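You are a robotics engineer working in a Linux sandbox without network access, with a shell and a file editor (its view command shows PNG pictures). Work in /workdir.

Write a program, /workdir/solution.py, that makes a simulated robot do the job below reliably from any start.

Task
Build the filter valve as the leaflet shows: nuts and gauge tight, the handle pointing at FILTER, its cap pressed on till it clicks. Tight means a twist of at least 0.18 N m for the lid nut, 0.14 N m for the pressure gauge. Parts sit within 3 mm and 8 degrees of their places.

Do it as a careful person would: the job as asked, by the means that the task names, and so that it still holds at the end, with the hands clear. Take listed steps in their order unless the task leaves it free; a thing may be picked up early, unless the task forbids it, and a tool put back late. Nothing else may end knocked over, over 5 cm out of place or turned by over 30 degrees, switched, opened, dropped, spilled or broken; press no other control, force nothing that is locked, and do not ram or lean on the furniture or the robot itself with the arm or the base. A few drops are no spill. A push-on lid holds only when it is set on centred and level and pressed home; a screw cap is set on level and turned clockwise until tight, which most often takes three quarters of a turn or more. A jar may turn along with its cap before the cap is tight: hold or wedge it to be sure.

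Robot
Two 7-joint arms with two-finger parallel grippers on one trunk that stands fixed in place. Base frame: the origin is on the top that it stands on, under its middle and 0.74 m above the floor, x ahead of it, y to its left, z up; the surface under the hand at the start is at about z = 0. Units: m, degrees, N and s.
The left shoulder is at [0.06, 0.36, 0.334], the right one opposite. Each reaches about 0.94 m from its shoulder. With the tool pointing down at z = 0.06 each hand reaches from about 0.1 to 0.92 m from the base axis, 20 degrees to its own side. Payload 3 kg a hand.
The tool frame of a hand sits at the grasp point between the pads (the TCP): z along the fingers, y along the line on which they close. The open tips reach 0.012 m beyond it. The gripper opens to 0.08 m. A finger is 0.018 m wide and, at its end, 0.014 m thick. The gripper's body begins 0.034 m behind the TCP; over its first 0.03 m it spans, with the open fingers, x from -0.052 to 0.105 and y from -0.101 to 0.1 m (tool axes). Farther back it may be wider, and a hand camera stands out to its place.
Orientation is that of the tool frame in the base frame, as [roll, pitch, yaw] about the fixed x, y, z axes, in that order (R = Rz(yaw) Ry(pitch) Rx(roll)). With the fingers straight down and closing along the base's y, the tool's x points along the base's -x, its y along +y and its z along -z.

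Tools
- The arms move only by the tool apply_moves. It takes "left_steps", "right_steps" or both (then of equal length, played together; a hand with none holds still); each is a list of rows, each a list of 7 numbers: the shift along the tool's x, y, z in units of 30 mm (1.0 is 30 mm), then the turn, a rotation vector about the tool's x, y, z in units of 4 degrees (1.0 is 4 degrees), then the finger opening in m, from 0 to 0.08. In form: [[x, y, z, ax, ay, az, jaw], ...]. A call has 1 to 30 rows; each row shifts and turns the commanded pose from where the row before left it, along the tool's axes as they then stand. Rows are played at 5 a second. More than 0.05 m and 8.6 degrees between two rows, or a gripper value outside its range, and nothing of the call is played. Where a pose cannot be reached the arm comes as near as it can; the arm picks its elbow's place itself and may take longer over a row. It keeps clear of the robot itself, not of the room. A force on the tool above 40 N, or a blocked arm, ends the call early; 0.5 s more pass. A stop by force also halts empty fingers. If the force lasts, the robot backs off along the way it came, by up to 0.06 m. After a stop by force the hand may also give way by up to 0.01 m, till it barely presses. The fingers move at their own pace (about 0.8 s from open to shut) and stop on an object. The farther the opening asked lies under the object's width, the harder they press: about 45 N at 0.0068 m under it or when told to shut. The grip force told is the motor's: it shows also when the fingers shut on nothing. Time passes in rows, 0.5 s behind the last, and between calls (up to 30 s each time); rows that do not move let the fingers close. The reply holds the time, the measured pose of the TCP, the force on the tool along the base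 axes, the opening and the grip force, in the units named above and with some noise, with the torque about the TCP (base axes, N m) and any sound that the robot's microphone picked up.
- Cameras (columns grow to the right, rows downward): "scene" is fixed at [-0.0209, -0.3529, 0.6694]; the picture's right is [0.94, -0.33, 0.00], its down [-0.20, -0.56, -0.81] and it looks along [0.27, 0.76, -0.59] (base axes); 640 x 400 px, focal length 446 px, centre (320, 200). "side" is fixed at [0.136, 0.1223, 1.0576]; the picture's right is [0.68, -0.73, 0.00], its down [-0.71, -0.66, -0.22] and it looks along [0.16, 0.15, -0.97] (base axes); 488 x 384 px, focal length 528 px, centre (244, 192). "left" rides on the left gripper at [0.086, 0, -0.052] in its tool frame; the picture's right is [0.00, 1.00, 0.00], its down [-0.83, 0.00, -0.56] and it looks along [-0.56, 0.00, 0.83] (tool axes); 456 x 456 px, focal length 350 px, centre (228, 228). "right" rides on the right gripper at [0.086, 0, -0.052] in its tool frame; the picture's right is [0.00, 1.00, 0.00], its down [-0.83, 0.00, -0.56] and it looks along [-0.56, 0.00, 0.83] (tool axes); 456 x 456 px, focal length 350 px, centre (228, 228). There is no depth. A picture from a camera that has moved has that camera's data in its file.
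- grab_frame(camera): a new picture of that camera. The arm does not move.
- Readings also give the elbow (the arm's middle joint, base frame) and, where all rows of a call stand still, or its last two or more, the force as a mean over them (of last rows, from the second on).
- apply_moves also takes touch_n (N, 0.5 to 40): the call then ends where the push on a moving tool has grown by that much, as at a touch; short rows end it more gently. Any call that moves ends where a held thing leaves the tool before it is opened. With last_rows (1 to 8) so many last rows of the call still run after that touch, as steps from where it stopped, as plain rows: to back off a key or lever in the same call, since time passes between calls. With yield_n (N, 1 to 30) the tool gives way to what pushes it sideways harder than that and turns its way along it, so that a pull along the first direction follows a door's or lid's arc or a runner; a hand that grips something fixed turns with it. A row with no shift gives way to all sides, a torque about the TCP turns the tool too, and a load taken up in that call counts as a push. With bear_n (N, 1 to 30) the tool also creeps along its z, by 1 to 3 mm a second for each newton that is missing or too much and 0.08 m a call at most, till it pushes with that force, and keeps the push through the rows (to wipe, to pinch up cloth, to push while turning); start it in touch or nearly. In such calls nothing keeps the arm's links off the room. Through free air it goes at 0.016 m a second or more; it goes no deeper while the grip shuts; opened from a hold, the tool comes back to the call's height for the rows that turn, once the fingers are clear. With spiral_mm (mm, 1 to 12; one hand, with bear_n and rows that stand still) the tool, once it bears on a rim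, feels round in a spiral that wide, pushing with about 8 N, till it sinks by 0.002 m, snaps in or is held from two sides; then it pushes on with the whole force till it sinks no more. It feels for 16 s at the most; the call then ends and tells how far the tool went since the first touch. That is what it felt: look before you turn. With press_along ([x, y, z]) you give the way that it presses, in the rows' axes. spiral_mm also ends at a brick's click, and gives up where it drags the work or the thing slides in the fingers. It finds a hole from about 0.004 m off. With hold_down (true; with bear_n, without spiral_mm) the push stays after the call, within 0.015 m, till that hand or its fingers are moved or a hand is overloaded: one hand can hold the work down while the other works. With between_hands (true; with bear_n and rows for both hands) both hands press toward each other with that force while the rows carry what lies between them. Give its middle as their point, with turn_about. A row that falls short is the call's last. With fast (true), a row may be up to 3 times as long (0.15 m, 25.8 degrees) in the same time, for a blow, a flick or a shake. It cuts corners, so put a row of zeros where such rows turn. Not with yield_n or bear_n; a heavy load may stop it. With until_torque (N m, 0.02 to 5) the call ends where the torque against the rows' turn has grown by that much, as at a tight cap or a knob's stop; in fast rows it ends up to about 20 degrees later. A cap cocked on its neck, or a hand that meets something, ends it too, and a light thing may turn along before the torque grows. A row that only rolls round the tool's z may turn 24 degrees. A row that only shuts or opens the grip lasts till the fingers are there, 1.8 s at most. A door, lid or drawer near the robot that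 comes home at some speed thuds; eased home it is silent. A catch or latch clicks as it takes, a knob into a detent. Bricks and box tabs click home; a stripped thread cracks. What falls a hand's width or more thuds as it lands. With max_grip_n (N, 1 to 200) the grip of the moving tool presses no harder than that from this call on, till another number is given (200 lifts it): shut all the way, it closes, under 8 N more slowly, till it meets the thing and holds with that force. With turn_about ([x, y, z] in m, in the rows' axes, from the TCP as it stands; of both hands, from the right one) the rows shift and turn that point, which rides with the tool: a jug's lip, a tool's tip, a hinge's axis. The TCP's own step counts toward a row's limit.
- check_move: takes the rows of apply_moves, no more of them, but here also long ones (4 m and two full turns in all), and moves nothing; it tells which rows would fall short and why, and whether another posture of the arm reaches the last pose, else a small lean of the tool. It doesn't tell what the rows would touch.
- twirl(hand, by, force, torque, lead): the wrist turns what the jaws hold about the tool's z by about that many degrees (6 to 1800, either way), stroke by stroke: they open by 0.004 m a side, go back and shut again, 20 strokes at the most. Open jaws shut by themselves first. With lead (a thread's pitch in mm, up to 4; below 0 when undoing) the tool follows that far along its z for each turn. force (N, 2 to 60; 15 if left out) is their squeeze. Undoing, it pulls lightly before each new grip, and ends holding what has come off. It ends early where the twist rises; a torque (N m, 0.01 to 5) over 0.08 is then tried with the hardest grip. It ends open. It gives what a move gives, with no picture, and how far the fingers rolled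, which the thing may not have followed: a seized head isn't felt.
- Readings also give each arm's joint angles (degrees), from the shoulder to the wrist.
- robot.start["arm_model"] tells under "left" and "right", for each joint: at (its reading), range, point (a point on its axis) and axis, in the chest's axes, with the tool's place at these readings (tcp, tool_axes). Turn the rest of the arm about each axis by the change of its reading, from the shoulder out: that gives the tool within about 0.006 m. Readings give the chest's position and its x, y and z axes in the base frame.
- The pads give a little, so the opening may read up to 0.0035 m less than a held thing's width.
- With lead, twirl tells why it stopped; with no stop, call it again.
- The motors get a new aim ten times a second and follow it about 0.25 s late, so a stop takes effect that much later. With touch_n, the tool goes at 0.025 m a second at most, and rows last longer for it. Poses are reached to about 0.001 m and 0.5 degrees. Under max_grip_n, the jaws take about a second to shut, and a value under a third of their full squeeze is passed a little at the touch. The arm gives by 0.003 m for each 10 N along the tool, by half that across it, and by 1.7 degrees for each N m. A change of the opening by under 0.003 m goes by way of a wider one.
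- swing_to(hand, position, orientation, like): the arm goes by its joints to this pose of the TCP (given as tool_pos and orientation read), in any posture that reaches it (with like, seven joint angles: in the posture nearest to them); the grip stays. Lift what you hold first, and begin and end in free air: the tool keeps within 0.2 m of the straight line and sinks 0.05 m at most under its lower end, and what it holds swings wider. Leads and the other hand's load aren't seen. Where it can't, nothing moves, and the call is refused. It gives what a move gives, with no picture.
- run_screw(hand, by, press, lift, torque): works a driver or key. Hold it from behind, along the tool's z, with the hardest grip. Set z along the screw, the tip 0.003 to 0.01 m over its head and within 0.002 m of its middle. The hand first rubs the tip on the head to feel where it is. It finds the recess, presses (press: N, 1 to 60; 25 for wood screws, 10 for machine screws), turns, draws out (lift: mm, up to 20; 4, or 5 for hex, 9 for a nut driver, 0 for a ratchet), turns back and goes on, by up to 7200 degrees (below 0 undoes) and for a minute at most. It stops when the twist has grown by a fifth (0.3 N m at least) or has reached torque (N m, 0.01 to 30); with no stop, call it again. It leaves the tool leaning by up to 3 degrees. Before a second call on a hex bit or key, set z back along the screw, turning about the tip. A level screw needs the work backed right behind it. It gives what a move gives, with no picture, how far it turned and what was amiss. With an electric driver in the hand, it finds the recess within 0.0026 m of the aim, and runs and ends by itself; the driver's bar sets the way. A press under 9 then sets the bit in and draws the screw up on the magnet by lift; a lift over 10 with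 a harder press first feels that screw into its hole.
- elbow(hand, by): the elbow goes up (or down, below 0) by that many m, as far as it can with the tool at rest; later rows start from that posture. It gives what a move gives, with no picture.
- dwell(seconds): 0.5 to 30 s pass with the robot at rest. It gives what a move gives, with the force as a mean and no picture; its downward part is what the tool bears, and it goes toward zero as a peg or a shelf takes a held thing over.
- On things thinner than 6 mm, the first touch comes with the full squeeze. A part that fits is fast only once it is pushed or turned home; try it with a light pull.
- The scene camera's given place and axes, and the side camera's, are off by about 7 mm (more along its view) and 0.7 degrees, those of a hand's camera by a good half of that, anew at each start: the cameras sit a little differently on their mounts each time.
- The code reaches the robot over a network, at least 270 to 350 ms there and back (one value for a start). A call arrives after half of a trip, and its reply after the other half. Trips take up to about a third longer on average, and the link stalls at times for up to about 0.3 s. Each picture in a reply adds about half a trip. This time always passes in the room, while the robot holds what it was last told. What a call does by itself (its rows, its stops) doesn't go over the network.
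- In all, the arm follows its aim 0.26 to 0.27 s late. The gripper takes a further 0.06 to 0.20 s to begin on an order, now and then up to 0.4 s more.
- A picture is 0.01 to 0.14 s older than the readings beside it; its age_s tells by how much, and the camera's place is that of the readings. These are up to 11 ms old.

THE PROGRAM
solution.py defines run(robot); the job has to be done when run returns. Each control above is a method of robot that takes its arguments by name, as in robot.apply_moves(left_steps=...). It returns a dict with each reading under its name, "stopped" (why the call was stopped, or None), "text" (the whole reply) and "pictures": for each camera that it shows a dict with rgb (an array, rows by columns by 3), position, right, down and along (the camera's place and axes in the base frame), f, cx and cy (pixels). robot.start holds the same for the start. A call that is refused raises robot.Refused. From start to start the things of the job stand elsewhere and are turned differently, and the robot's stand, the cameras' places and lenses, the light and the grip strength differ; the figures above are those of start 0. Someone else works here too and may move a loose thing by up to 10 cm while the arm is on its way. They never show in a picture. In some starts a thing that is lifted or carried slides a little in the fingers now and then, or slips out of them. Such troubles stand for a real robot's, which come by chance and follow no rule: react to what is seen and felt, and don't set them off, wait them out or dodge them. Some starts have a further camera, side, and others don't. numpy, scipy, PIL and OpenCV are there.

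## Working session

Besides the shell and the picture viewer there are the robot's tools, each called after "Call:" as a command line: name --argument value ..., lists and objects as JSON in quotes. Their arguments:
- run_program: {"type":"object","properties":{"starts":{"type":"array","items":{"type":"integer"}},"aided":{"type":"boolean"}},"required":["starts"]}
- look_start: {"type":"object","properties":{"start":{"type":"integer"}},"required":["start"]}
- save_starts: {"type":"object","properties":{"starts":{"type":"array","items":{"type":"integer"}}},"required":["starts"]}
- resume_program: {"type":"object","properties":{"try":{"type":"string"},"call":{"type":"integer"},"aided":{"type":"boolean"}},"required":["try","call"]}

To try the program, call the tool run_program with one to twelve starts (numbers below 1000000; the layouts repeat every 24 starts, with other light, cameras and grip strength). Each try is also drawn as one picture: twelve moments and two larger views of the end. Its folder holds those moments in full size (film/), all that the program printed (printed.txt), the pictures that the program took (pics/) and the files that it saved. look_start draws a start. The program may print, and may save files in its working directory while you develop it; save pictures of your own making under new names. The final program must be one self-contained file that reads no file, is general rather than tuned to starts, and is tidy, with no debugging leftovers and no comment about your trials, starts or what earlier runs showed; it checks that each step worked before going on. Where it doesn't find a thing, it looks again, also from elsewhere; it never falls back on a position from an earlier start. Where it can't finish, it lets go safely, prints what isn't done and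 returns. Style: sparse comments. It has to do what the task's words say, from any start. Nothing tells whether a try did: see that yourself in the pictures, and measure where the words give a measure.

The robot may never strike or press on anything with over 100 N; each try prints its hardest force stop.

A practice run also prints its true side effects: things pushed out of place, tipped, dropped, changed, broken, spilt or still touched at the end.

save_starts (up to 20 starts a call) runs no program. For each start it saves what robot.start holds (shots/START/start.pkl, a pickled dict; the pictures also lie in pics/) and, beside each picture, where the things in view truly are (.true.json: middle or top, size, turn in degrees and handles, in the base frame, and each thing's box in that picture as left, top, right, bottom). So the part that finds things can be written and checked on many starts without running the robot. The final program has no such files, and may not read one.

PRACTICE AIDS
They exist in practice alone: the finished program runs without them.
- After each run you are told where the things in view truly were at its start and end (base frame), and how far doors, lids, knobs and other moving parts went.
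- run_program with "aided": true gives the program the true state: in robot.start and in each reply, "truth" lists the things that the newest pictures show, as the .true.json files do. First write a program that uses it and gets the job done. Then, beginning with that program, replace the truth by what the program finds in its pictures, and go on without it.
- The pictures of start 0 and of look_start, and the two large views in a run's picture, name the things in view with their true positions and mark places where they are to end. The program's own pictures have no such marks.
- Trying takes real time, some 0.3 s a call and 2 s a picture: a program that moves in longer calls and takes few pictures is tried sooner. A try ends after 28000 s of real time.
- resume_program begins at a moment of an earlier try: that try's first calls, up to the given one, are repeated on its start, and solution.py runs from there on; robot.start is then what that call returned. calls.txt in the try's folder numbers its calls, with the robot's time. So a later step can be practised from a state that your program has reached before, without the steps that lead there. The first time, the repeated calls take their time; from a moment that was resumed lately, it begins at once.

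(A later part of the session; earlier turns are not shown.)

```bash
cd /workdir && cat src/00_head.py src/10_kin.py src/20_parts.py
```

```text
"""Builds the filter valve as its leaflet shows, with the left hand and its camera."""

import cv2
import numpy as np
from scipy import ndimage
from scipy.optimize import least_squares
from scipy.spatial.transform import Rotation


# ---------------------------------------------------------------- geometry

def turn(axis, degrees):
    """Rotation matrices about x, y or z (0, 1, 2) for any array of angles."""
    a = np.radians(np.asarray(degrees, float))
    i, j = (axis + 1) % 3, (axis + 2) % 3
    m = np.zeros(a.shape + (3, 3))
    m[..., axis, axis] = 1
    m[..., i, i] = m[..., j, j] = np.cos(a)
    m[..., j, i] = np.sin(a)
    m[..., i, j] = -np.sin(a)
    return m


def wrap(angle, period=360.0):
    return (angle + period / 2) % period - period / 2


def heading(v):
    return float(np.degrees(np.arctan2(v[1], v[0])))


def unit(degrees):
    return turn(2, degrees)[..., 0]


def rotvec(m):
    return Rotation.from_matrix(m).as_rotvec(degrees=True)


def from_rotvec(v):
    return Rotation.from_rotvec(v, degrees=True).as_matrix()


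def tool_axes(yaw, lean=0.0, roll=0.0):
    """Fingers down with the camera toward `yaw`; lean tips the hand toward its camera, roll toward a finger."""
    return turn(2, yaw) @ turn(1, lean) @ turn(0, 180.0 + np.asarray(roll))


# ---------------------------------------------------------------- arm model

UPPER, CRANK, FOREARM, WRIST, FLANGE = 0.316, 0.0825, 0.384, 0.088, 0.207

# Balls round the links: (link, x, y, z, radius).
BALLS = np.array([
    (0, 0, 0, -0.30, 0.072), (0, 0, 0, -0.23, 0.064), (0, -0.08, 0, -0.28, 0.08),
    (1, 0, 0, -0.16, 0.058), (1, 0, -0.03, -0.09, 0.06), (1, 0, -0.07, 0, 0.06), (1, 0, 0, 0, 0.058),
    (2, 0, 0.07, 0, 0.06), (2, 0, 0.03, 0.09, 0.06), (2, 0, 0, 0.16, 0.058),
    (3, 0, 0, 0.22, 0.058), (3, 0.045, 0.03, 0.275, 0.058),
    (4, 0, 0.055, 0, 0.056), (4, 0, -0.055, 0, 0.056), (4, -0.04, -0.03, 0.045, 0.058), (4, -0.0825, 0, 0.1, 0.058),
    (5, 0, 0, -0.225, 0.058), (5, 0, 0.045, -0.16, 0.04), (5, 0, 0.08, -0.09, 0.035), (5, 0, 0.075, 0, 0.055),
    (6, 0, 0, 0, 0.052), (6, -0.088, 0, -0.035, 0.048), (6, -0.088, 0, 0.02, 0.048),
    (7, 0, 0, -0.125, 0.047), (7, 0.09, 0, -0.058, 0.02), (7, -0.035, 0, -0.065, 0.02), (7, 0, 0, -0.005, 0.018),
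    *[(7, 0, y, z, 0.03) for y in (-0.075, -0.025, 0.025, 0.075) for z in (-0.062, -0.1)]])
BALL_LINK, BALL_AT, BALL_RADIUS = BALLS[:, 0].astype(int), BALLS[:, 1:4], BALLS[:, 4]
TRUNK, LIMB = BALL_LINK <= 2, BALL_LINK >= 5


class Kinematics:
    def __init__(self, start, hand):
        model = start["arm_model"][hand]
        self.shoulder = np.array(model["point"][0]) + start["chest position"]
        self.limits = np.array(model["range"], float)
        side = np.sign(model["axis"][0][2])
        self.sign = np.array([side, 1, side, 1, side, 1, side])

    def frames(self, q):
        """Origins and axes of the stand, the six links and the tool."""
        a = np.asarray(q, float) * self.sign
        axes = [np.broadcast_to(np.eye(3), a.shape[:-1] + (3, 3))]
        for joint in range(7):
            axes.append(axes[-1] @ turn(1 if joint % 2 else 2, a[..., joint]))
        shoulder = np.broadcast_to(self.shoulder, a.shape[:-1] + (3,))
        elbow = shoulder + axes[3] @ [CRANK, 0, UPPER]
        wrist = elbow + axes[4] @ [-CRANK, 0, FOREARM]
        tcp = wrist + axes[6] @ [-WRIST, 0, FLANGE]
        return np.stack([shoulder] * 4 + [elbow, wrist, wrist, tcp], -2), np.stack(axes, -3)

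    def tool(self, q):
        origins, axes = self.frames(q)
        return origins[..., 7, :], axes[..., 7, :, :]

    def balls(self, q):
        origins, axes = self.frames(q)
        return origins[..., BALL_LINK, :] + (axes[..., BALL_LINK, :, :] @ BALL_AT[..., None])[..., 0]

    def slack(self, q):
        return np.minimum(q - self.limits[:, 0], self.limits[:, 1] - q)

    def postures(self, p, R, step=4.0):
        """All joint angles that give this tool pose, sampled along the last joint."""
        q7 = np.arange(self.limits[6, 0] + step / 2, self.limits[6, 1], step) * self.sign[6]
        R6 = R @ turn(2, -q7)
        reach = p - R6 @ [-WRIST, 0, FLANGE] - self.shoulder
        l1, l2 = np.hypot(UPPER, CRANK), np.hypot(FOREARM, CRANK)
        found = []
        with np.errstate(invalid="ignore"):
            bend = np.arccos(((reach ** 2).sum(1) - l1 ** 2 - l2 ** 2) / (2 * l1 * l2))
            q4 = np.degrees(np.arctan(CRANK / UPPER) + np.arctan(CRANK / FOREARM) + bend)
            v4 = turn(1, -q4) @ [CRANK, 0, UPPER] + [-CRANK, 0, FOREARM]
            v6 = np.einsum("nij,ni->nj", R6, reach)
            spread = np.arccos(v4[:, 2] / np.hypot(v6[:, 0], v6[:, 2]))
            for way in (-1, 1):
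                q6 = wrap(np.degrees(way * spread - np.arctan2(v6[:, 0], v6[:, 2])) - 70) + 70
                u = np.einsum("nij,nj->ni", turn(1, q6), v6)
                q5 = wrap(np.degrees(np.arctan2(0, v4[:, 0]) - np.arctan2(u[:, 1], u[:, 0])))
                R3 = R6 @ turn(1, -q6) @ turn(2, -q5) @ turn(1, -q4)
                for s in (-1, 1):
                    q1 = np.degrees(np.arctan2(s * R3[:, 1, 2], s * R3[:, 0, 2]))
                    q2 = s * np.degrees(np.arccos(R3[:, 2, 2]))
                    q3 = np.degrees(np.arctan2(s * R3[:, 2, 1], -s * R3[:, 2, 0]))
                    found.append(np.stack([q1, q2, q3, q4, q5, q6, q7], 1) * self.sign)
            found = np.concatenate(found)
            return found[(self.slack(found) > 0).all(1)]

    def follow(self, q, p, R, steps=6):
        """Carry postures to a nearby pose with the least joint motion; also tells which of them arrive."""
        q = np.array(q, float)
        for left in [*range(steps, 0, -1), 1, 1]:
            origins, axes = self.frames(q)
            tcp = origins[:, 7]
            joint = np.stack([axes[:, k + 1, :, 1 if k % 2 else 2] for k in range(7)], 1) * self.sign[:, None]
            J = np.concatenate([np.cross(joint, tcp[:, None] - origins[:, 1:]), 0.2 * joint], 2)
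            miss = np.c_[p - tcp, 0.2 * np.radians(rotvec(R @ axes[:, 7].transpose(0, 2, 1)))]
            push = np.linalg.solve(J.transpose(0, 2, 1) @ J + 1e-5 * np.eye(6), miss[..., None] / left)
            q = q + np.degrees(J @ push)[..., 0]
        return q, np.linalg.norm(miss, axis=1) < 0.002


def ball_gap(a, b, use_a=slice(None), use_b=slice(None)):
    apart = np.linalg.norm(a[..., use_a, None, :] - b[..., None, use_b, :], axis=-1)
    return (apart - BALL_RADIUS[use_a, None] - BALL_RADIUS[use_b]).min((-1, -2))


# ---------------------------------------------------------------- the parts

class Shape:
    """A part in its own frame (given in mm): upright cylinders, and the circles and lines that show as edges."""

    def __init__(self, solids, rims=(), lines=(), sides=()):
        self.solids = np.array(solids, float).reshape(-1, 5) / 1000
        self.sides = np.array(sides, float).reshape(-1, 5) / 1000
        points, tangents = [], []
        for x, y, r, z in rims:
            angles = np.linspace(0, 360, int(np.clip(4 * r, 20, 110)), endpoint=False)
            points.append([x, y, z] + r * unit(angles))
            tangents.append(unit(angles + 90))
        for x0, y0, x1, y1, z in lines:
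            run = np.array([x1 - x0, y1 - y0, 0.0])
            share = np.linspace(0.1, 0.9, max(3, int(np.linalg.norm(run) / 2)))
            points.append([x0, y0, z] + share[:, None] * run)
            tangents.append(np.tile(run / np.linalg.norm(run), (len(share), 1)))
        self.points, self.tangents = np.vstack(points) / 1000, np.vstack(tangents)
        self.radius = (np.hypot(*self.solids[:, :2].T) + self.solids[:, 2]).max()
        self.height = self.solids[:, 4].max()

    def edges(self, eye):
        """Edge points and their directions as seen from `eye`, with the cylinders' outlines."""
        points, tangents = [self.points], [self.tangents]
        for x, y, r, z0, z1 in self.sides:
            toward = eye[:2] - [x, y]
            far = np.linalg.norm(toward)
            if far > 2 * r:
                heights = np.arange(z0 + 0.001, z1, 0.0015)[:, None] * [0, 0, 1]
                for way in (-1, 1):
                    points.append([x, y, 0] + r * unit(heading(toward) + way * np.degrees(np.arccos(r / far))) + heights)
                    tangents.append(np.tile([0.0, 0, 1], (len(heights), 1)))
        return np.vstack(points), np.vstack(tangents)


class Coil(Shape):
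    def edges(self, eye):
        """Adds both outlines of the wire's top turn."""
        points, tangents = super().edges(eye)
        angles = np.linspace(-360, 0, 50)
        wire = 0.0132 * unit(angles) + (0.0176 + 0.004 * angles / 360)[:, None] * [0, 0, 1]
        along = unit(angles + 90) + [0, 0, 0.048]
        out = np.cross(along, eye - wire)
        out *= 0.0015 / np.linalg.norm(out, axis=1, keepdims=True)
        return np.vstack([points, wire + out, wire - out]), np.vstack([tangents, along, along])


def outline(corners, z):
    return [(*a, *b, z) for a, b in zip(corners, corners[1:] + corners[:1])]


def mirrored(half):
    return half + [(-x, y) for x, y in reversed(half) if x]


def ring(r, hole, h):
    return Shape([(0, 0, r, 0, h)], [(0, 0, r, 0.3), (0, 0, r - 0.2, h - 0.2), (0, 0, hole, h - 0.3)])


def spokes():
    for angle in range(90, 450, 72):
        out, across = unit(angle)[:2], unit(angle + 90)[:2]
        for way in (-2.6, 2.6):
            yield (*(13 * out + way * across), *(46 * out + way * across), 5)


# The gauge post, the lid's FILTER mark and the handle's tip all lie toward -y.
STUDS = [(59.25, -41.47), (-59.25, -41.47), (-46.47, 55.39), (46.47, 55.39)]
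POST = (0, -102.4)
PORTS = [(72, 0), (-72, 0), (0, 72)]
BODY_SOLIDS = ([(0, 0, 60, 0, 66), (*POST, 10.8, 25, 61.5), (*POST, 4.5, 0, 68.5), (0, -80, 10, 25, 46)]
               + [(*s, 12.4, 54, 66) for s in STUDS] + [(*s, 4, 0, 82) for s in STUDS]
               + [(*p, 24, 0, 48) for p in PORTS])
BODY_RIMS = ([(0, 0, 59.9, 66.1), (0, 0, 55.1, 66.1), (*POST, 10.8, 61.5), (*POST, 3.9, 68.5)]
             + [(*s, 12.36, 66) for s in STUDS] + [(*s, 3.2, 82) for s in STUDS])
HANDLE_OUTLINE = mirrored([(0, -33.8), (15, -12), (15, 14), (9, 25.5), (9.8, 81), (4, 88)])

SHAPES = {
    "body": Shape(BODY_SOLIDS, BODY_RIMS),
    "gasket": Shape([(0, 0, 53.3, 0, 5), (0, 0, 11, 0, 17)],
                    [(0, 0, 53.1, 5), (0, 0, 47.1, 5), (0, 0, 10.9, 17), (0, 0, 4.2, 17)], spokes()),
    "rotor": Shape([(0, 0, 51.3, 0, 8.5), (0, 0, 16.5, 0, 23), (0, 0, 7.5, 0, 94), (0, 0, 2.5, 0, 100.5)],
                   [(0, 0, 51.2, 8.5)], sides=[(0, 0, 7.5, 30, 76)]),
    "seat": ring(17.3, 8.4, 8),
    "collar": ring(21.3, 8.2, 8),
    "spring": Coil([(0, 0, 14.7, 0, 12.5)], [(0, 0, 14.7, 1.6)], sides=[(0, 0, 14.7, 2, 16)]),
    "lid": Shape([(0, 0, 60.7, 0, 14), (0, 0, 24.5, 0, 56)] + [(*s, 12.4, 6, 14) for s in STUDS],
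                 [(0, 0, 60.6, 14), (0, 0, 24.4, 56), (0, 0, 8.4, 56)]
                 + [(*s, r, 14) for s in STUDS for r in (12.4, 4.55)]),
    "nut": Shape([(0, 0, 12.4, 0, 16)], [(0, 0, 12.2, 16), (0, 0, 4.3, 16), (0, 0, 6.2, 16)]),
    "gauge": Shape([(0, 0, 21, 11, 30), (0, 0, 12, 0, 11)], [(0, 0, 19.4, 30.2)], sides=[(0, 0, 21, 12, 28)]),
    "handle": Shape([(0, 0, 15, 0, 18), (0, -17, 9, 0, 18)] + [(0, y, 9, 0, 18) for y in range(20, 81, 12)],
                    lines=outline(HANDLE_OUTLINE, 17.8) + outline(mirrored([(5.6, -8.5), (5.6, 8.5)]), 18)
                    + outline(mirrored([(0, -29.7), (5.3, -19.3)]), 18)),
    "cap": Shape([(0, 0, 12.3, 0, 11.5)], [(0, 0, 12.3, 0.3), (0, 0, 11.7, 11.4)], sides=[(0, 0, 12.3, 0, 10)]),
}


class Part:
    def __init__(self, kind, xy, yaw=0.0):
        self.kind, self.shape = kind, SHAPES[kind]
        self.p, self.R = np.array([xy[0], xy[1], 0.0]), turn(2, yaw)

    @property
    def yaw(self):
        return heading(self.R[:, 0])

    def at(self, x=0.0, y=0.0, z=0.0):
        """The place of a point given in the part's own mm."""
        return self.p + self.R @ [x, y, z] / 1000

    def cylinders(self):
        s = self.shape.solids
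        return np.c_[self.p[:2] + s[:, :2] @ self.R[:2, :2].T, s[:, 2], s[:, 3:] + self.p[2]]
```

```bash
cd /workdir && cat src/30_vision.py src/40_arm.py
```

```text
# ---------------------------------------------------------------- measuring in pictures

CAMERA_AT = np.array([0.0866, 0.0, -0.0524])
CAMERA_ALONG = np.array([-0.562, 0.0, 0.827])


class Shot:
    """A picture of the hand camera; `mount` is the shared correction of its given place (mm, degrees)."""

    def __init__(self, picture, mount, gap):
        self.rgb, self.mount, self.gap = np.asarray(picture["rgb"]), mount, gap
        self.image = cv2.GaussianBlur((self.rgb / 255.0).astype(np.float32) ** 0.7, (0, 0), 0.7)
        self.f, self.centre = picture["f"], np.array([picture["cx"], picture["cy"]]) - 0.5
        u, _, vt = np.linalg.svd(np.array([picture["right"], picture["down"], picture["along"]], float).T)
        self.given = np.array(picture["position"], float), u @ vt
        right = np.array([0.0, 1.0, 0.0])
        axes = self.given[1] @ np.array([right, np.cross(CAMERA_ALONG, right), CAMERA_ALONG])
        self.tool = self.given[0] - axes @ CAMERA_AT, axes

    def camera(self):
        eye, axes = self.given
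        return eye + axes @ self.mount[:3] / 1000, axes @ from_rotvec(self.mount[3:])

    def project(self, points):
        eye, axes = self.camera()
        seen = (points - eye) @ axes
        return seen[..., :2] / np.maximum(seen[..., 2:], 1e-3) * self.f + self.centre

    def on_level(self, pixels, z):
        eye, axes = self.camera()
        xy = (np.asarray(pixels, float) - self.centre) / self.f
        rays = np.concatenate([xy, np.ones(xy.shape[:-1] + (1,))], -1) @ axes.T
        return eye + rays * ((z - eye[2]) / np.minimum(rays[..., 2], -1e-3))[..., None]

    def sample(self, pixels, image=None):
        pixels = np.asarray(pixels, np.float32)
        return cv2.remap(self.image if image is None else image, pixels[..., 0], pixels[..., 1],
                         cv2.INTER_LINEAR, borderMode=cv2.BORDER_REPLICATE)

    def shows(self, points, others=()):
        """Which points lie in the picture and behind neither a finger nor one of the other parts."""
        pixels = self.project(points)
        clear = ((pixels > 5) & (pixels < np.array(self.rgb.shape[1::-1]) - 6)).all(-1)
        eye = self.camera()[0]
        origin, axes = self.tool
        start, run = (eye - origin) @ axes, (points - eye) @ axes + 1e-12
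        for side in (-1, 1):
            for half, inner, outer, back, front in ((0.0105, -0.0005, 0.017, -0.013, 0.0135),
                                                    (0.0125, 0.003, 0.032, -0.05, -0.008)):
                corners = np.array([[-half, side * (self.gap / 2 + inner), back],
                                    [half, side * (self.gap / 2 + outer), front]])
                cuts = (corners[:, None] - start) / run
                clear &= cuts.min(0).max(-1) > np.minimum(cuts.max(0).min(-1), 1.0)
        for other in others:
            clear &= ~hidden((points - other.p) @ other.R, (eye - other.p) @ other.R, other.shape.solids, 0.002)
        return clear


def hidden(points, eye, solids, grow):
    """Whether the line of sight to each point passes through an upright cylinder."""
    run = (eye - points)[:, None]
    off = points[:, None, :2] - solids[:, :2]
    a, b = (run[..., :2] ** 2).sum(-1) + 1e-12, (off * run[..., :2]).sum(-1)
    root = b * b - a * ((off ** 2).sum(-1) - (solids[:, 2] + grow) ** 2)
    half = np.sqrt(np.maximum(root, 0))
    low, high = [(z - points[:, None, 2]) / run[..., 2] for z in (solids[:, 3] - grow, solids[:, 4] + grow)]
    enter = np.maximum(np.maximum((-b - half) / a, np.minimum(low, high)), 0)
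    return ((root > 0) & (enter < np.minimum((-b + half) / a, np.maximum(low, high)))).any(1)


def visible_edges(shot, part, others=()):
    """The part's edge points in view (own frame), their pixels and the edges' normals in the picture."""
    eye = (shot.camera()[0] - part.p) @ part.R
    points, tangents = part.shape.edges(eye)
    keep = ~hidden(points, eye, part.shape.solids, -0.0007) & shot.shows(part.p + points @ part.R.T, others)
    points, tangents = points[keep], tangents[keep]
    pixels = shot.project(part.p + points @ part.R.T)
    along = shot.project(part.p + (points + 1e-4 * tangents) @ part.R.T) - pixels
    return points, pixels, along[:, ::-1] * [1, -1] / (np.linalg.norm(along, axis=1, keepdims=True) + 1e-12)


def find_edges(shot, pixels, normals, reach):
    """Offset and strength of the likeliest edge within `reach` pixels along each normal."""
    steps = np.arange(-reach - 1, reach + 1.01, 0.25)
    profile = shot.sample(pixels[:, None] + normals[:, None] * steps[:, None])
    slope = np.linalg.norm(profile[:, 4:] - profile[:, :-4], axis=2)
    slope = ndimage.gaussian_filter1d(slope, 1.0, axis=1, mode="nearest")
    steps = steps[3:-3]
    before, middle, after = slope[:, :-2], slope[:, 1:-1], slope[:, 2:]
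    peaks = np.where((middle >= after) & (middle > before), middle, 0)
    best = np.arange(len(pixels)), np.argmax(peaks * np.exp(-0.5 * (steps / reach) ** 2), 1)
    bend = np.minimum(before[best] - 2 * middle[best] + after[best], -1e-9)
    return steps[best[1]] + np.clip(0.125 * (before[best] - after[best]) / bend, -0.25, 0.25), peaks[best]


def search(shot, part, span, turns=(0.0,), others=(), directions=None, step=0.001):
    """Shift (within `span`) and turn the part to where its edges best match the picture."""
    directions = np.eye(3)[:2] if directions is None else np.asarray(directions)
    ticks = np.arange(-span, span + 1e-9, step)
    shifts = np.stack(np.meshgrid(ticks, ticks), -1).reshape(-1, 2) @ directions
    p, R = part.p, part.R
    soft = cv2.GaussianBlur(shot.image, (0, 0), max(0.5, 0.4 * step * shot.f / np.linalg.norm(shot.given[0] - p)))
    best = (-1.0, p, R)
    for angle in turns:
        part.R = R @ turn(2, angle)
        points, _, normals = visible_edges(shot, part, others)
        if len(points) < 12:
            continue
        thin = slice(None, None, 1 + len(points) // 260)
        pixels = shot.project(p + shifts[:, None] + points[thin] @ part.R.T)
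        across = np.linalg.norm(shot.sample(pixels + normals[thin], soft) - shot.sample(pixels - normals[thin], soft), axis=2)
        tangents = normals[thin, ::-1] * [1, -1]
        along = np.linalg.norm(shot.sample(pixels + tangents, soft) - shot.sample(pixels - tangents, soft), axis=2)
        score = np.sqrt(np.clip(across - 1.5 * along, 0, 0.25)).mean(1)
        if score.max() > best[0]:
            best = (score.max(), p + shifts[score.argmax()], part.R)
    _, part.p, part.R = best
    return best[0]


def fit(shots, part, free, others=(), reaches=(3, 2, 1.5, 1.2), frame=None, calibrate=False):
    """Refine the part's pose on its edges. `free` lists shifts (0-2) and turns (3-5) along `frame`'s axes.

    Returns the share of edge points that lie on an edge in the pictures."""
    frame = np.eye(3) if frame is None else frame
    free, mount = list(free), shots[0].mount
    p, R, first_mount = part.p, part.R, mount.copy()

    def place(x):
        change = np.zeros(6)
        change[free] = x[:len(free)]
        part.p, part.R = p + frame @ change[:3] / 1000, from_rotvec(frame @ change[3:]) @ R
        if calibrate:
            mount[:] = first_mount + x[len(free):]

    def misses(x):
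        place(x)
        return np.concatenate([((shot.project(part.p + points @ part.R.T) - goals) * normals).sum(1)
                               for shot, points, goals, normals in marks])

    x = np.zeros(len(free) + 6 * calibrate)
    for reach in reaches:
        marks, strengths = [], []
        for shot in shots:
            points, pixels, normals = visible_edges(shot, part, others)
            if len(points):
                offsets, strength = find_edges(shot, pixels, normals, reach)
                marks.append((shot, points, pixels + normals * offsets[:, None], normals))
                strengths.append(strength)
        if sum(map(len, strengths)) < 12:
            return 0.0
        trust = np.clip((np.concatenate(strengths) - 0.012) / 0.035, 0, 1)
        miss = misses(x)
        J = np.stack([(misses(x + 0.01 * e) - miss) / 0.01 for e in np.eye(len(x))], 1)
        move = np.zeros(len(x))
        for _ in range(5):
            weight = trust / (1 + ((miss + J @ move) / (reach / 3)) ** 2)
            move = -np.linalg.solve(J.T @ (weight[:, None] * J) + 0.05 * np.eye(len(x)), J.T @ (weight * miss))
        x += move
        miss = misses(x)
    return float(np.mean((abs(miss) < 0.9) * trust))


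# ---------------------------------------------------------------- room and motion

def box_points(x, y, z, spacing=0.011):
    """Points on the sides and the front face of a box in the tool frame."""
    grid = np.meshgrid(*[np.linspace(a, b, int(np.ceil(abs(b - a) / s)) + 1)
                         for (a, b), s in zip((x, y, z), (spacing, spacing, 2 * spacing))])
    points = np.stack(grid, -1).reshape(-1, 3)
    return points[np.isin(points[:, 0], x) | np.isin(points[:, 1], y) | (points[:, 2] == max(z))]


PALM = np.vstack([box_points((-0.031, 0.031), (-0.101, 0.101), (-0.078, -0.034)),
                  box_points((-0.052, -0.04), (-0.019, 0.019), (-0.08, -0.04)),
                  box_points((0.072, 0.107), (-0.015, 0.015), (-0.07, -0.036))])


def finger_points(gap):
    tip = box_points((-0.009, 0.009), (gap / 2, gap / 2 + 0.014), (-0.008, 0.012), 0.009)
    shank = box_points((-0.011, 0.011), (gap / 2 + 0.01, gap / 2 + 0.026), (-0.034, -0.02))
    one = np.vstack([tip, shank])
    return np.vstack([one, one * [1, -1, 1]])


class Room:
    """What the arm has to keep clear of: the parts, and a height map of everything else on the table."""

    CELL = 0.008
    LOW, HIGH = np.array([-0.2, -0.6, 0.0]), np.array([0.88, 1.1, 0.4])

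    def __init__(self):
        self.parts, self.extra, self.field = [], np.zeros((0, 5)), None
        ticks = [np.arange(a, b, self.CELL) for a, b in zip(self.LOW, self.HIGH)]
        self.grid = np.stack(np.meshgrid(*ticks[:2], [0.0], indexing="ij"), -1)[:, :, 0]
        self.levels = ticks[2]

    def set_heights(self, heights):
        solid = (heights[..., None] > 0) & (self.levels <= heights[..., None])
        self.field = ((ndimage.distance_transform_edt(~solid) - ndimage.distance_transform_edt(solid))
                      * self.CELL - self.CELL / 2).astype(np.float32)

    def clearance(self, points, skip=()):
        """Distance of each point from the nearest obstacle other than the table, up to 0.15 m."""
        flat = points.reshape(-1, 3).astype(np.float32)
        gap = np.full(len(flat), 0.15, np.float32)
        if self.field is not None:
            cells = (flat - self.LOW).T / self.CELL
            above = np.maximum(flat[:, 2] - self.HIGH[2], 0)
            gap = np.minimum(gap, ndimage.map_coordinates(self.field, cells, order=1, mode="nearest") + above)
        low, high = flat.min(0) - 0.15, flat.max(0) + 0.15
        for x, y, r, _, top in np.vstack([self.extra] + [p.cylinders() for p in self.parts if p not in skip]).tolist():
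            if low[0] < x < high[0] and low[1] < y < high[1] and top > low[2]:
                out, up = np.hypot(flat[:, 0] - x, flat[:, 1] - y) - r, flat[:, 2] - top
                gap = np.minimum(gap, np.where((out > 0) & (up > 0), np.hypot(out, up), np.maximum(out, up)))
        return gap.reshape(points.shape[:-1])


class Trouble(Exception):
    """A step did not work as it should."""


class Arm:
    def __init__(self, robot, hand, state, room):
        self.robot, self.hand, self.state, self.room = robot, hand, state, room
        self.kin = Kinematics(robot.start, hand)
        self.aim, self.jaw = self.pose, 0.08
        self.mount = np.zeros(6)
        self.other = None
        self.load = np.zeros((0, 3))
        self.dice = np.random.default_rng(0)

    def read(self, name):
        return np.array(self.state[f"{self.hand}_{name}"], float)

    @property
    def pose(self):
        return self.read("tool_pos"), Rotation.from_euler("xyz", self.read("orientation"), degrees=True).as_matrix()

    @property
    def q(self):
        return self.read("joint angles")

    @property
    def gap(self):
        return float(self.read("finger_gap"))

    def call(self, control, **arguments):
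        reply = getattr(self.robot, control)(**arguments)
        self.state.update(reply)
        return reply

    def shot(self):
        picture = self.robot.grab_frame(camera=self.hand)["pictures"][self.hand]
        return Shot(picture, self.mount, self.gap)

    def rows(self, stops):
        """Rows through the given (place, axes, opening) stops, from the commanded pose on."""
        rows, (p0, R0) = [], self.aim
        for p, R, jaw in stops:
            rows.append([*(R0.T @ (p - p0) / 0.03).tolist(), *(rotvec(R0.T @ R) / 4).tolist(), float(jaw)])
            p0, R0 = p, R
        return {f"{self.hand}_steps": rows}

    def play(self, stops, **guards):
        """Play the stops; returns why the call was stopped, if it was."""
        for first in range(0, len(stops), 30):
            batch, start = stops[first:first + 30], self.aim
            stopped = self.call("apply_moves", **self.rows(batch), **guards)["stopped"]
            self.aim, self.jaw = batch[-1][:2], batch[-1][2]
            if stopped or guards.keys() & {"bear_n", "yield_n"}:
                self.aim = self.pose
                if np.linalg.norm(rotvec(start[1].T @ batch[-1][1])) < 0.1 and "yield_n" not in guards:
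                    self.aim = self.aim[0], start[1]
            if stopped:
                return stopped
        return None

    def path(self, p, R=None, step=0.02, jaw=None, ease=True, start=None):
        """Stops along a straight line that slow down toward its end."""
        p0, R0 = start or self.aim
        p, R = np.asarray(p, float), R0 if R is None else R
        twist = rotvec(R0.T @ R)
        count = max(np.linalg.norm(p - p0) / step, np.linalg.norm(twist) / 7, 1)
        if ease and np.linalg.norm(p - p0) > 0.004:
            shares = np.sin(np.linspace(0, np.pi / 2, int(np.ceil(1.6 * count)) + 3)[1:])
        else:
            shares = np.linspace(0, 1, int(np.ceil(count - 1e-6)) + 1)[1:]
        return [(p0 + s * (p - p0), R0 @ from_rotvec(s * twist), self.jaw if jaw is None else jaw) for s in shares]

    def line(self, p, R=None, step=0.02, jaw=None, ease=True, **guards):
        return self.play(self.path(p, R, step, jaw, ease), **guards)

    def grip(self, jaw, force=200):
        return self.play([(*self.aim, jaw)] * 2, max_grip_n=force)

    def can_follow(self, *poses):
        reply = self.robot.check_move(**self.rows([(p, R, self.jaw) for p, R in poses]))
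        return "fall short" not in reply["text"]

    def gaps(self, q, hand=True):
        """Clearance of postures from the robot itself and from the room."""
        balls = self.kin.balls(q)
        own = np.minimum(ball_gap(balls, balls, LIMB, TRUNK),
                         ball_gap(balls, self.other.kin.balls(self.other.q), ~TRUNK))
        links = (BALL_LINK > 2) & ((BALL_LINK < 7) | (BALL_AT[:, 2] < -0.11))
        points, radii = balls[..., links, :], BALL_RADIUS[links]
        if hand:
            p, R = self.kin.tool(q)
            carried = np.vstack([PALM[::5], finger_points(self.jaw)[::4], self.load])
            points = np.concatenate([points, p[..., None, :] + carried @ np.swapaxes(R, -1, -2)], -2)
            radii = np.r_[radii, np.zeros(len(carried))]
        return own, (np.minimum(self.room.clearance(points), points[..., 2]) - radii).min(-1)

    def route(self, goal):
        """Postures to swing through on the way to `goal`, clear of the room and with the hand about upright."""
        start = self.q
        own, room = self.gaps(np.array([start, goal]))

        def clear(a, b):
            q = np.linspace(a, b, int(abs(b - a).max() / 3) + 3)
            p, R = self.kin.tool(q)
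            own_gap, room_gap = self.gaps(q)
            need = 0.045
            for end, gap in zip((start, goal), room):
                away = np.linalg.norm(p - self.kin.tool(end)[0], axis=1)
                need = np.minimum(need, min(gap - 0.004, 0.8 * gap) + 0.25 * away)
            return (own_gap > min(own.min() - 0.003, 0.02)).all() and (room_gap > need).all() and R[:, 2, 2].max() < -0.45

        if clear(start, goal):
            return [goal]
        lifted = [[end] + [q[0] for q, arrived in (self.kin.follow([end], p + [0, 0, rise], R) for rise in (0.08, 0.16))
                           if arrived[0] and self.kin.slack(q).min() > 3 and clear(end, q[0])]
                  for end in (start, goal) for p, R in [self.kin.tool(end)]]
        for a, b in zip(lifted[0][1:] + lifted[0][-1:], lifted[1][1:] + lifted[1][-1:]):
            if clear(a, b):
                return [a, b, goal]
        a, b = lifted[0][-1], lifted[1][-1]
        vias = (a + b) / 2 + self.dice.normal(size=(4000, 7)) * np.geomspace(8, 50, 4000)[:, None] * [1, 1, 1, 1, 1, 1, 0.2]
        p, R = self.kin.tool(vias)
        vias = vias[(self.kin.slack(vias).min(1) > 5) & (p[:, 2] > 0.2) & (R[:, 2, 2] < -0.6)]
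        for via in vias[np.argsort(np.linalg.norm(vias - a, axis=1) + np.linalg.norm(vias - b, axis=1))][:150]:
            if clear(a, via) and clear(via, b):
                return [a, via, b, goal]
        return None

    def travel(self, goal):
        """Swing to a posture in short legs, so that the arm keeps to the checked route."""
        route = self.route(goal)
        if route is None:
            return False
        here = self.q
        for there in route:
            legs = int(np.ceil(abs(there - here)[:6].max() / 60 - 0.01))
            for q in np.linspace(here, there, max(legs, there is goal) + 1)[1:]:
                p, R = self.kin.tool(q)
                try:
                    reply = self.call("swing_to", hand=self.hand, position=p.tolist(), like=q.tolist(),
                                      orientation=Rotation.from_matrix(R).as_euler("xyz", degrees=True).tolist())
                except self.robot.Refused:
                    return False
                self.aim = self.pose if reply["stopped"] else (p, R)
                if reply["stopped"]:
                    raise Trouble("the arm was stopped on its way")
            here = there
        return True

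    def plans(self, options, back, opening, skip=(), twist=0.0, floor=0.0008):
        """Rank ways to reach one of the (place, axes, cost) options from `back` m behind it."""
        places, axes, costs = map(np.array, zip(*options))
        hand = np.vstack([PALM, finger_points(opening)])
        wanted = np.r_[np.full(len(PALM), 0.016), np.full(len(hand) - len(PALM), 0.008)]
        spare = np.full(len(options), 1.0)
        for angle in {-twist, 0.0, twist}:
            for behind in {0.0, back / 2}:
                points = places[:, None] + (hand - [0, 0, behind]) @ (axes @ turn(2, angle)).transpose(0, 2, 1)
                share = self.room.clearance(points, skip) / wanted
                spare = np.minimum(spare, np.where(points[..., 2] < floor, -9, share).min(1))
        costs = costs + 3 * (1 - spare) ** 2 + 4 * (spare < 0.25)
        found, tried, start = [], 0, self.q
        for k in np.argsort(costs):
            if spare[k] < 0.05:
                continue
            if tried >= 24 or (found and costs[k] > min(f[0] for f in found) + 0.5 and tried >= 6):
                break
            low = self.kin.postures(places[k], axes[k])
            low = low[(self.kin.slack(low) > np.r_[np.full(6, 3), twist + 8]).all(1)]
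            if not len(low):
                continue
            high, arrived = self.kin.follow(low, places[k] - back * axes[k][:, 2], axes[k])
            both = np.array([low, high])
            own, room = (gap.min(0) for gap in self.gaps(both, hand=False))
            slack = (self.kin.slack(both) - np.r_[np.zeros(6), twist]).min((0, 2))
            good = arrived & (slack > 3) & (own > 0.004) & (room > 0.01)
            cost = (costs[k] + 1.5 * np.clip(1 - slack / 20, 0, 1) ** 2 + 1.5 * np.clip(1 - own / 0.04, 0, 1) ** 2
                    + 2 * np.clip(1 - room / 0.06, 0, 1) ** 2 + np.linalg.norm(high - low, axis=1) / 80
                    + np.linalg.norm((high - start) * [1, 1, 1, 1, 1, 1, 0.4], axis=1) / 500
                    + (abs(high[:, 1]) / 110) ** 4)
            chosen = []
            for i in np.flatnonzero(good)[np.argsort(cost[good])]:
                if len(chosen) < 3 and all(abs(high[i] - high[j]).max() > 40 for j in chosen):
                    chosen.append(i)
                    found.append((cost[i], k, high[i]))
            tried += bool(chosen)
        return sorted(found, key=lambda f: f[0])

    def approach(self, options, back, opening, **limits):
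        """Go to `back` m behind the best option that the arm can reach; returns that option's place and axes."""
        for _, k, posture in self.plans(options, back, opening, **limits)[:12]:
            p, R, _ = options[k]
            if self.travel(posture):
                self.aim = (p - back * R[:, 2], R)
                twist = limits.get("twist", 0.0)
                ends = [(p, R @ turn(2, angle)) for angle in ((0, -twist, 0, twist) if twist else (0,))]
                if not back or self.can_follow(*ends):
                    return p, R
        raise Trouble("no way for the arm to get there")
```

```bash
cd /workdir && cat src/60_job.py dev/devjob.py
```

```text
# ---------------------------------------------------------------- the job

# Width between the pads, height of the grasp point over the part's foot, opening for the approach (mm).
GRASPS = {"gasket": (22, 18.6, 36), "rotor": (11, 88, 32), "seat": (34.6, 13.4, 48), "spring": (29.4, 16, 44),
          "lid": (49, 55, 66), "nut": (24.6, 15, 37), "gauge": (42, 26, 56), "collar": (42.6, 13.4, 56),
          "handle": (30, 15, 44), "cap": (24.6, 13.4, 38)}
TURNED = ("body", "gasket", "lid", "handle", "spring")
HOVER = 0.06


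class Job:
    def __init__(self, robot):
        state = dict(robot.start)
        self.room = Room()
        self.arm, self.spare = (Arm(robot, hand, state, self.room) for hand in ("left", "right"))
        self.arm.other, self.spare.other = self.spare, self.arm
        self.body, self.held, self.hold = None, None, None

    def park_spare_arm(self):
        p, R = self.spare.aim
        self.spare.line([p[0] - 0.1, p[1], 0.42], step=0.04, ease=False)
        if not self.spare.travel(np.array([-50.0, -35, 0, 125, 0, 90, -45])):
            raise Trouble("the right arm cannot be parked")

    def view(self, target, distance, yaws, leans, gap=0.08):
        """Take a picture of a place from the handiest of the given directions."""
        options = []
        for yaw in yaws:
            for rank, lean in enumerate(leans):
                R = tool_axes(yaw, lean)
                options.append((target - R @ (CAMERA_AT + distance * CAMERA_ALONG), R, 0.4 * rank))
        self.arm.approach(options, 0.0, gap, floor=0.03)
        self.arm.line(*self.arm.aim)
        return self.arm.shot()

    def calibrate(self):
        shots = []
        for offset, lean, distance in ((0, -34, 0.24), (0, 0, 0.2), (90, 0, 0.2), (180, 0, 0.2), (270, 0, 0.2)):
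            yaws = 180 + offset + np.arange(-30, 31, 15)
            try:
                shots.append(self.view(self.body.at(z=60), distance, yaws, (lean, lean - 10)))
            except Trouble:
                continue
            if len(shots) == 1:
                search(shots[0], self.body, 0.02, np.arange(-6, 7, 2), step=0.002)
        quality = fit(shots, self.body, [0, 1, 5], reaches=(12, 10, 8, 6, 4, 3, 2, 1.5, 1.2, 1.2), calibrate=True)
        note("calibrated", self.arm.mount, self.body.p, self.body.yaw, quality)

    def locate(self, shot, part, span=0.012, others=()):
        turns = {"spring": np.arange(0, 360, 30)}.get(part.kind, np.arange(-6, 7, 3) if part.kind in TURNED else (0,))
        search(shot, part, span, turns, others)
        return fit([shot], part, [0, 1, 5] if part.kind in TURNED else [0, 1], others)

    def grasp_options(self, part, tilts):
        yaws = {"rotor": part.yaw + np.array([90, 270]), "handle": part.yaw + np.array([90, 270])}.get(
            part.kind, np.arange(0, 360, 10))
        options = []
        for lean, roll in tilts:
            for yaw in yaws:
                R = tool_axes(yaw, lean, roll)
                drop = -(finger_points(GRASPS[part.kind][2] / 1000) @ R.T)[:, 2].min()
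                height = max(GRASPS[part.kind][1], 1000 * drop + 1.2)
                options.append((part.at(z=height), R, np.hypot(lean, roll) / 20))
        return options

    def pick(self, part):
        arm = self.arm
        width, height, opening = np.array(GRASPS[part.kind]) / 1000
        p, R = arm.approach(self.grasp_options(part, [(0, 0)]), HOVER, opening, skip=[part])
        arm.grip(0.08)
        before = part.p.copy(), part.yaw
        quality = self.locate(arm.shot(), part)
        note("located", part.kind, part.p, part.yaw, quality)
        p = p + part.p - before[0]
        if part.kind == "handle":
            R = turn(2, part.yaw - before[1]) @ R
        stops = arm.path(p - 0.035 * R[:, 2], R, jaw=opening)
        arm.play(stops)
        if arm.line(p, step=0.005, touch_n=5):
            raise Trouble("the fingers met something")
        tool = arm.pose
        arm.grip(0.0, 25)
        arm.grip(0.0, 25)
        note("gripped", arm.gap, arm.read("gripper_force"), arm.read("ft_force"))
        offset = tool[1].T @ (part.p - tool[0])
        offset[1] = 0
        self.held, self.hold = part, (offset, tool[1].T @ part.R)
        self.room.parts.remove(part)
        self.check_hold(arm.shot())
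        arm.line(p - HOVER * R[:, 2])
        arm.load = offset + np.vstack([part.shape.radius * unit(np.arange(0, 360, 30)), [0, 0, 0]]) @ self.hold[1].T

    def check_hold(self, shot):
        part, (p, R) = self.held, shot.tool
        part.p, part.R = p + R @ self.hold[0], R @ self.hold[1]
        first = part.p, part.R
        quality = fit([shot], part, [0, 1, 2, 4, 5] if part.kind in TURNED else [0, 1, 2, 4], frame=R)
        note("hold", part.kind, self.hold[0] * 1000, "moved", R.T @ (part.p - first[0]) * 1000, rotvec(R.T @ part.R @ first[1].T @ R), quality)
        part.p, part.R = first

    def tool_for(self, foot, R):
        return foot - R @ self.hold[0]

    def bring(self, spot, entry, yaws=None, twist=0.0, final=None):
        """Hover with the held part over a spot of the body; returns the tool's axes."""
        arm, body = self.arm, self.body
        yaws = np.arange(0, 360, 10) if yaws is None else yaws
        options = [(self.tool_for(body.at(*spot, final), R), R, 0.0) for R in tool_axes(np.array(yaws))]
        before = body.yaw
        p, R = arm.approach(options, (entry - final + 22) / 1000, arm.gap + 0.01, twist=twist)
        arm.line(*arm.aim)
        shot = arm.shot()
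        self.check_hold(shot)
        old = body.p
        quality = fit([shot], body, [0, 1, 5], [self.held])
        note("body", (body.p - old) * 1000, body.yaw, quality)
        return turn(2, body.yaw - before) @ R

    def lower(self, spot, R, entry, final, beyond=3):
        """Lower the held part over `spot`; returns its foot's height (mm) where it stopped."""
        arm = self.arm

        def at(z):
            return self.tool_for(self.body.at(*spot, z), R)

        arm.line(at(entry + 4), R, step=0.004)
        note("off", (arm.pose[0] - arm.aim[0]) * 1000)
        stopped = arm.line(at(max(entry - 4, final)), step=0.001, ease=False, touch_n=4)
        note("entered", self.foot_height(), arm.read("ft_force"), stopped)
        if not stopped and entry - 4 > final + 3:
            stopped = arm.line(at(final + 3), step=0.002, ease=False, touch_n=6)
            note("lowered", self.foot_height(), arm.read("ft_force"), stopped)
        if not stopped and beyond:
            stopped = arm.line(at(final - beyond), step=0.001, ease=False, touch_n=4)
            note("seated", self.foot_height(), arm.read("ft_force"), stopped)
        return self.foot_height()

    def foot_height(self):
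        p, R = self.arm.pose
        return 1000 * (p + R @ self.hold[0])[2]

    def release(self, rise=HOVER):
        arm = self.arm
        arm.grip(min(arm.gap + 0.012, 0.08))
        self.held, arm.load = None, np.zeros((0, 3))
        arm.line(arm.aim[0] - rise * arm.aim[1][:, 2], step=0.012)
        arm.grip(0.08)
        shot = arm.shot()
        old = self.body.p
        quality = fit([shot], self.body, [0, 1, 5])
        note("body", (self.body.p - old) * 1000, self.body.yaw, quality)
        return shot

    def take(self, kind):
        part = min((p for p in self.room.parts if p.kind == kind), key=lambda p: np.linalg.norm(p.p - self.body.p))
        self.pick(part)
        return part

    def yaws_for(self, period):
        """Tool yaws that give the held part the body's yaw."""
        offset = heading((tool_axes(0) @ self.hold[1])[:, 0])
        return self.body.yaw - offset + np.arange(0, 360, period)

    def add_solid(self, *solid):
        shape = self.body.shape
        shape.solids = np.vstack([shape.solids, np.array(solid) / 1000])


def note(*things):
    pass
import sys, time, pickle, numpy as np
import sol
from sol import *
LOG=open('log.txt','w',buffering=1); T0=time.time(); SHOTS=[]; CTX={}
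def fmt(v):
    if isinstance(v,np.ndarray): return '['+' '.join(fmt(float(x)) for x in v.ravel())+']'
    if isinstance(v,(float,np.floating)): return '%.4f'%v if abs(v)<1 and CTX.get('fine') else '%.3g'%v if abs(v)<1 else '%.1f'%v
    if isinstance(v,str): return v[:110]
    return str(v)
def note(*a):
    r=CTX.get('robot'); print('#%d/%d'%(r.n,len(SHOTS)-1) if r else '',*map(fmt,a),file=LOG)
sol.note=note
class Spy:
    def __init__(s,robot): s.r=robot; s.n=0; s.truth=robot.start.get('truth'); s.start=robot.start; s.Refused=robot.Refused; CTX['robot']=s; s.calls=open('spy.txt','w',buffering=1); s.gap=.08
    def __getattr__(s,name):
        def f(**k):
            t=time.time()
            try: r=getattr(s.r,name)(**k)
            except s.r.Refused as e: print('REFUSED',name,e,k if name=='swing_to' else '',file=s.calls); note('refused',name,str(e)); raise
            s.n+=1
            if r.get('truth'): s.truth=r['truth']
            s.gap=r.get('left_finger_gap',s.gap)
            if name=='grab_frame':
                p=dict(r['pictures'][k['camera']]); p.update(tag=str(s.n),truth=r.get('truth'),gap=s.gap,mount=CTX['job'].arm.mount.copy() if 'job' in CTX else None); SHOTS.append(p)
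            extra={a:b for a,b in r.items() if not a.startswith(('right_','chest','left joints')) and a not in('text','truth','pictures','left_elbow','taken')}
            print(s.n,name,'%.1fs'%(time.time()-t),{a:(len(b) if a.endswith('steps') else b) for a,b in k.items() if a not in('position','orientation','like')},extra,file=s.calls)
            for a,b in extra.items():
                if not a.startswith(('left_','clock','stopped','every row')): note('   >>',a,b)
            return r
        return f
def save(): pickle.dump(SHOTS,open('shots.pkl','wb')); note('real time',time.time()-T0)
KIND={'filter valve body':'body','spider gasket':'gasket','valve rotor':'rotor','spring seat':'seat','valve spring':'spring','valve lid':'lid','thrust collar':'collar','valve handle':'handle','lid nut':'nut','stem cap':'cap','pressure gauge':'gauge'}
OFF={'body':9.5,'lid':-3.5,'handle':-27.75}
def true_parts(truth):
    out=[]
    for t in truth:
        if t['name'] in KIND:
            k=KIND[t['name']]; p=Part(k,t['centre'],t['yaw']); p.p=p.at(0,OFF.get(k,0)); p.t=t; out.append(p)
    return out
def show_truth(*kinds):
    job=CTX['job']; T=true_parts(CTX['robot'].truth); b=[p for p in T if p.kind=='body']
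    b=b[0] if b else job.body
    note('TRUE body',b.p[:2]*1000,b.yaw,'|',*[f"{p.kind} {fmt((b.R.T@(p.p-b.p)*1000)[:2].round())} z{p.t['foot_top_z'][0]*1000:.0f}-{p.t['foot_top_z'][1]*1000:.0f} y{wrap(p.yaw-b.yaw):.0f} t{p.t['tilt']};" for p in T if p.kind in kinds and np.linalg.norm(p.p-b.p)<.12])
```

```bash
cd /workdir && ls runs runs/009* && cat runs/009*/log.txt && cut -c1-400 runs/009*/spy.txt | tail -8 && cat runs/009*/calls.txt | tail -5 && cat dev/truth.py dev/t4.py dev/crop.py shm.py
```

```text
runs:
003_start0
004_start0
005_start0
006_start14
007_start18
008_start18
009_start14

runs/009_start14:
calls.txt
film
film.png
log.txt
pics
printed.txt
shots.pkl
solution.py
spy.txt
#1/-1    >> right joints allow a turn about the tool's z of [60.0, -300.0]
#18/4 calibrated [0.209 1.8 2.6 0.156 0.105 0.15] [0.38 0.62 0] -89.9 0.772
#19/5 TROUBLE no way for the arm to get there
#19/5 real time 57.4
12 grab_frame 1.6s {'camera': 'left'} {'stopped': None}
13 swing_to 2.6s {'hand': 'left'} {'stopped': None, 'clock': 24.6, 'left_tool_pos': [0.4008, 0.6065, 0.1727], 'left_orientation': [-180.0, -0.1, -30.1], 'left_ft_force': [-0.2, -0.4, 0.7], 'left_moment': [0.01, -0.01, 0.01], 'left_finger_gap': 0.0798, 'left_gripper_force': 0.0, 'left_joint angles': [-102.0, -12.9, 68.8, 151.3, 21.4, 35.3, 98.5]}
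14 apply_moves 0.8s {'left_steps': 1} {'stopped': None, 'clock': 25.6, 'left_tool_pos': [0.4008, 0.6065, 0.1727], 'left_orientation': [-180.0, -0.1, -30.2], 'left_ft_force': [0.0, -0.2, 0.2], 'left_mean force': [0.03, -0.11, 0.12], 'left_moment': [-0.01, -0.02, -0.04], 'left_finger_gap': 0.0798, 'left_gripper_force': 0.1, 'left_joint angles': [-101.9, -12.9, 68.8, 151.3, 21.4, 35.2, 98.4]}
15 grab_frame 2.1s {'camera': 'left'} {'stopped': None}
16 swing_to 7.0s {'hand': 'left'} {'stopped': None, 'clock': 32.3, 'left_tool_pos': [0.3658, 0.6428, 0.1726], 'left_orientation': [179.9, 0.0, 120.1], 'left_ft_force': [0.2, 0.7, -0.6], 'left_moment': [-0.01, -0.01, -0.05], 'left_finger_gap': 0.0798, 'left_gripper_force': 0.0, 'left_joint angles': [-94.5, -9.5, 53.7, 152.5, 13.9, 33.8, -112.6]}
17 apply_moves 2.4s {'left_steps': 1} {'stopped': None, 'clock': 33.4, 'left_tool_pos': [0.3658, 0.6428, 0.1726], 'left_orientation': [179.9, 0.0, 120.2], 'left_ft_force': [-0.8, 0.0, 0.4], 'left_mean force': [-0.07, -0.32, -0.08], 'left_moment': [0.03, -0.01, 0.0], 'left_finger_gap': 0.0798, 'left_gripper_force': 0.1, 'left_joint angles': [-94.5, -9.5, 53.7, 152.5, 13.9, 33.8, -112.6]}
18 grab_frame 1.3s {'camera': 'left'} {'stopped': None}
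19 grab_frame 1.9s {'camera': 'left'} {'stopped': None}
15 26.0 s grab_frame
16 32.3 s swing_to
17 33.4 s apply_moves
18 33.8 s grab_frame
19 34.5 s grab_frame
import json,glob,pickle,numpy as np
def layout(s):
    T={}
    for f in glob.glob(f'/workdir/shots/{s}/pics/*.true.json'):
        for t in json.load(open(f))['things']: T[(t['name'],tuple(t['centre']))]=t
    return list(T.values())
if __name__=='__main__':
    for s in range(24):
        L=layout(s)
        near=[(t['name'].split()[-1],round(float(np.hypot(t['centre'][0]-.06,t['centre'][1]-.36)),2)) for t in L if np.hypot(t['centre'][0]-.06,t['centre'][1]-.36)<.22]
        b=[t for t in L if 'body' in t['name']][0]
        print(s,b['centre'][:2],b['yaw'],' '.join(f'{a}:{c}' for a,c in near), {t['foot_top_z'][0] for t in L},{t['tilt'] for t in L})
    for t in layout(20): print(t['name'],t['centre'][:2],t['yaw'],end='; ')
from sol import *; from crop import *; from truth import layout
A=load(4);S=load(6); c6=np.array([0.36, 1.89, 2.62, 0.17, 0.07, 0.26]); c4=np.array([1.13,-1.76,-6.49,.23,-.45,.45])
def over(shot,parts,r=None,size=440,others=()):
    sc=3;im=cv2.resize((255*(shot.rgb[:,:,::-1]/255.)**.8).astype(np.uint8),None,fx=sc,fy=sc,interpolation=cv2.INTER_CUBIC)
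    for part in parts:
        _,px,_=visible_edges(shot,part,[o for o in others if o is not part])
        for u in px: cv2.circle(im,tuple(np.round(((u+.5)*sc-.5)*16).astype(int)),16,(255,0,255),-1,cv2.LINE_AA,4)
    if r is None: return cv2.resize(im,(size,size),interpolation=cv2.INTER_AREA)
    u=shot.project(parts[0].at(0,0,parts[0].shape.height*500))*sc
    return cv2.resize(cv2.getRectSubPix(im,(2*sc*r,2*sc*r),tuple(u)),(size,size),interpolation=cv2.INTER_AREA)
if __name__=='__main__':
    ims=[]
    for kind,pic,c,xy,yaw,r in [('handle',S[21],c6,(.525,.504),168,180),('handle',S[22],c6,(.525,.504),168,180),('spring',A[13],c4,(.331,.008),0,60),('spring',A[14],c4,(.331,.008),0,60),('gasket',S[14],c6,(.282,.43),-174,135),('rotor',S[17],c6,(.255,.183),174,150),('nut',A[10],c4,(.352,.297),0,50),('cap',A[8],c4,(.269,.615),0,50)]:
        sh=Shot(pic,c,.08); p=Part(kind,xy,yaw); s=search(sh,p,.01); q=fit([sh],p,[0,1,5] if kind in('handle','gasket') else [0,1]); print(kind,(p.p*1e3).round(1),round(p.yaw,1),round(s,3),round(q,2))
        ims.append(over(sh,[p],r))
    sheet(ims,4)
import pickle,cv2,numpy as np
_c={}
def load(run):
    import glob
    if run not in _c: _c[run]=pickle.load(open(glob.glob(f'/workdir/runs/{run:03d}_*/shots.pkl')[0],'rb'))
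    return _c[run]
def crop(im,x,y,r,size=440,g=1,flip=False):
    M=np.array([[2*r/size,0,x-r],[0,2*r/size,y-r]],float)
    o=cv2.warpAffine(im,M,(size,size),flags=cv2.INTER_CUBIC|cv2.WARP_INVERSE_MAP)
    o=(255*(o/255.)**g).astype(np.uint8)[:,:,::-1]
    return np.ascontiguousarray(o[::-1,::-1] if flip else o)
def sheet(ims,cols,path='/workdir/pics/a.png'):
    H=max(i.shape[0] for i in ims);W=max(i.shape[1] for i in ims);rows=(len(ims)+cols-1)//cols
    M=np.zeros((H*rows,W*cols,3),np.uint8)
    for k,i in enumerate(ims): M[k//cols*H:k//cols*H+i.shape[0],k%cols*W:k%cols*W+i.shape[1]]=i
    cv2.imwrite(path,M)
import sys, cv2, numpy as np, pickle
# shm.py rundir out cols scale idx...
S=pickle.load(open(sys.argv[1]+'/shots.pkl','rb'))
out,cols,sc=sys.argv[2],int(sys.argv[3]),float(sys.argv[4])
idx=[int(a) for a in sys.argv[5:]] or range(len(S))
ims=[]
for k in idx:
    im=np.ascontiguousarray(S[k]['rgb'][:,:,::-1])
    im=(255*(im/255.)**0.7).astype(np.uint8)
    im=cv2.resize(im,None,fx=sc,fy=sc,interpolation=cv2.INTER_CUBIC if sc>1 else cv2.INTER_AREA)
    cv2.putText(im,f"{k} {S[k]['tag']}",(4,14),0,.45,(0,255,255),1)
    ims.append(im)
H=max(i.shape[0] for i in ims);W=max(i.shape[1] for i in ims)
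rows=(len(ims)+cols-1)//cols
M=np.zeros((H*rows,W*cols,3),np.uint8)
for k,i in enumerate(ims): M[k//cols*H:k//cols*H+i.shape[0],k%cols*W:k%cols*W+i.shape[1]]=i
cv2.imwrite(out,M)
```

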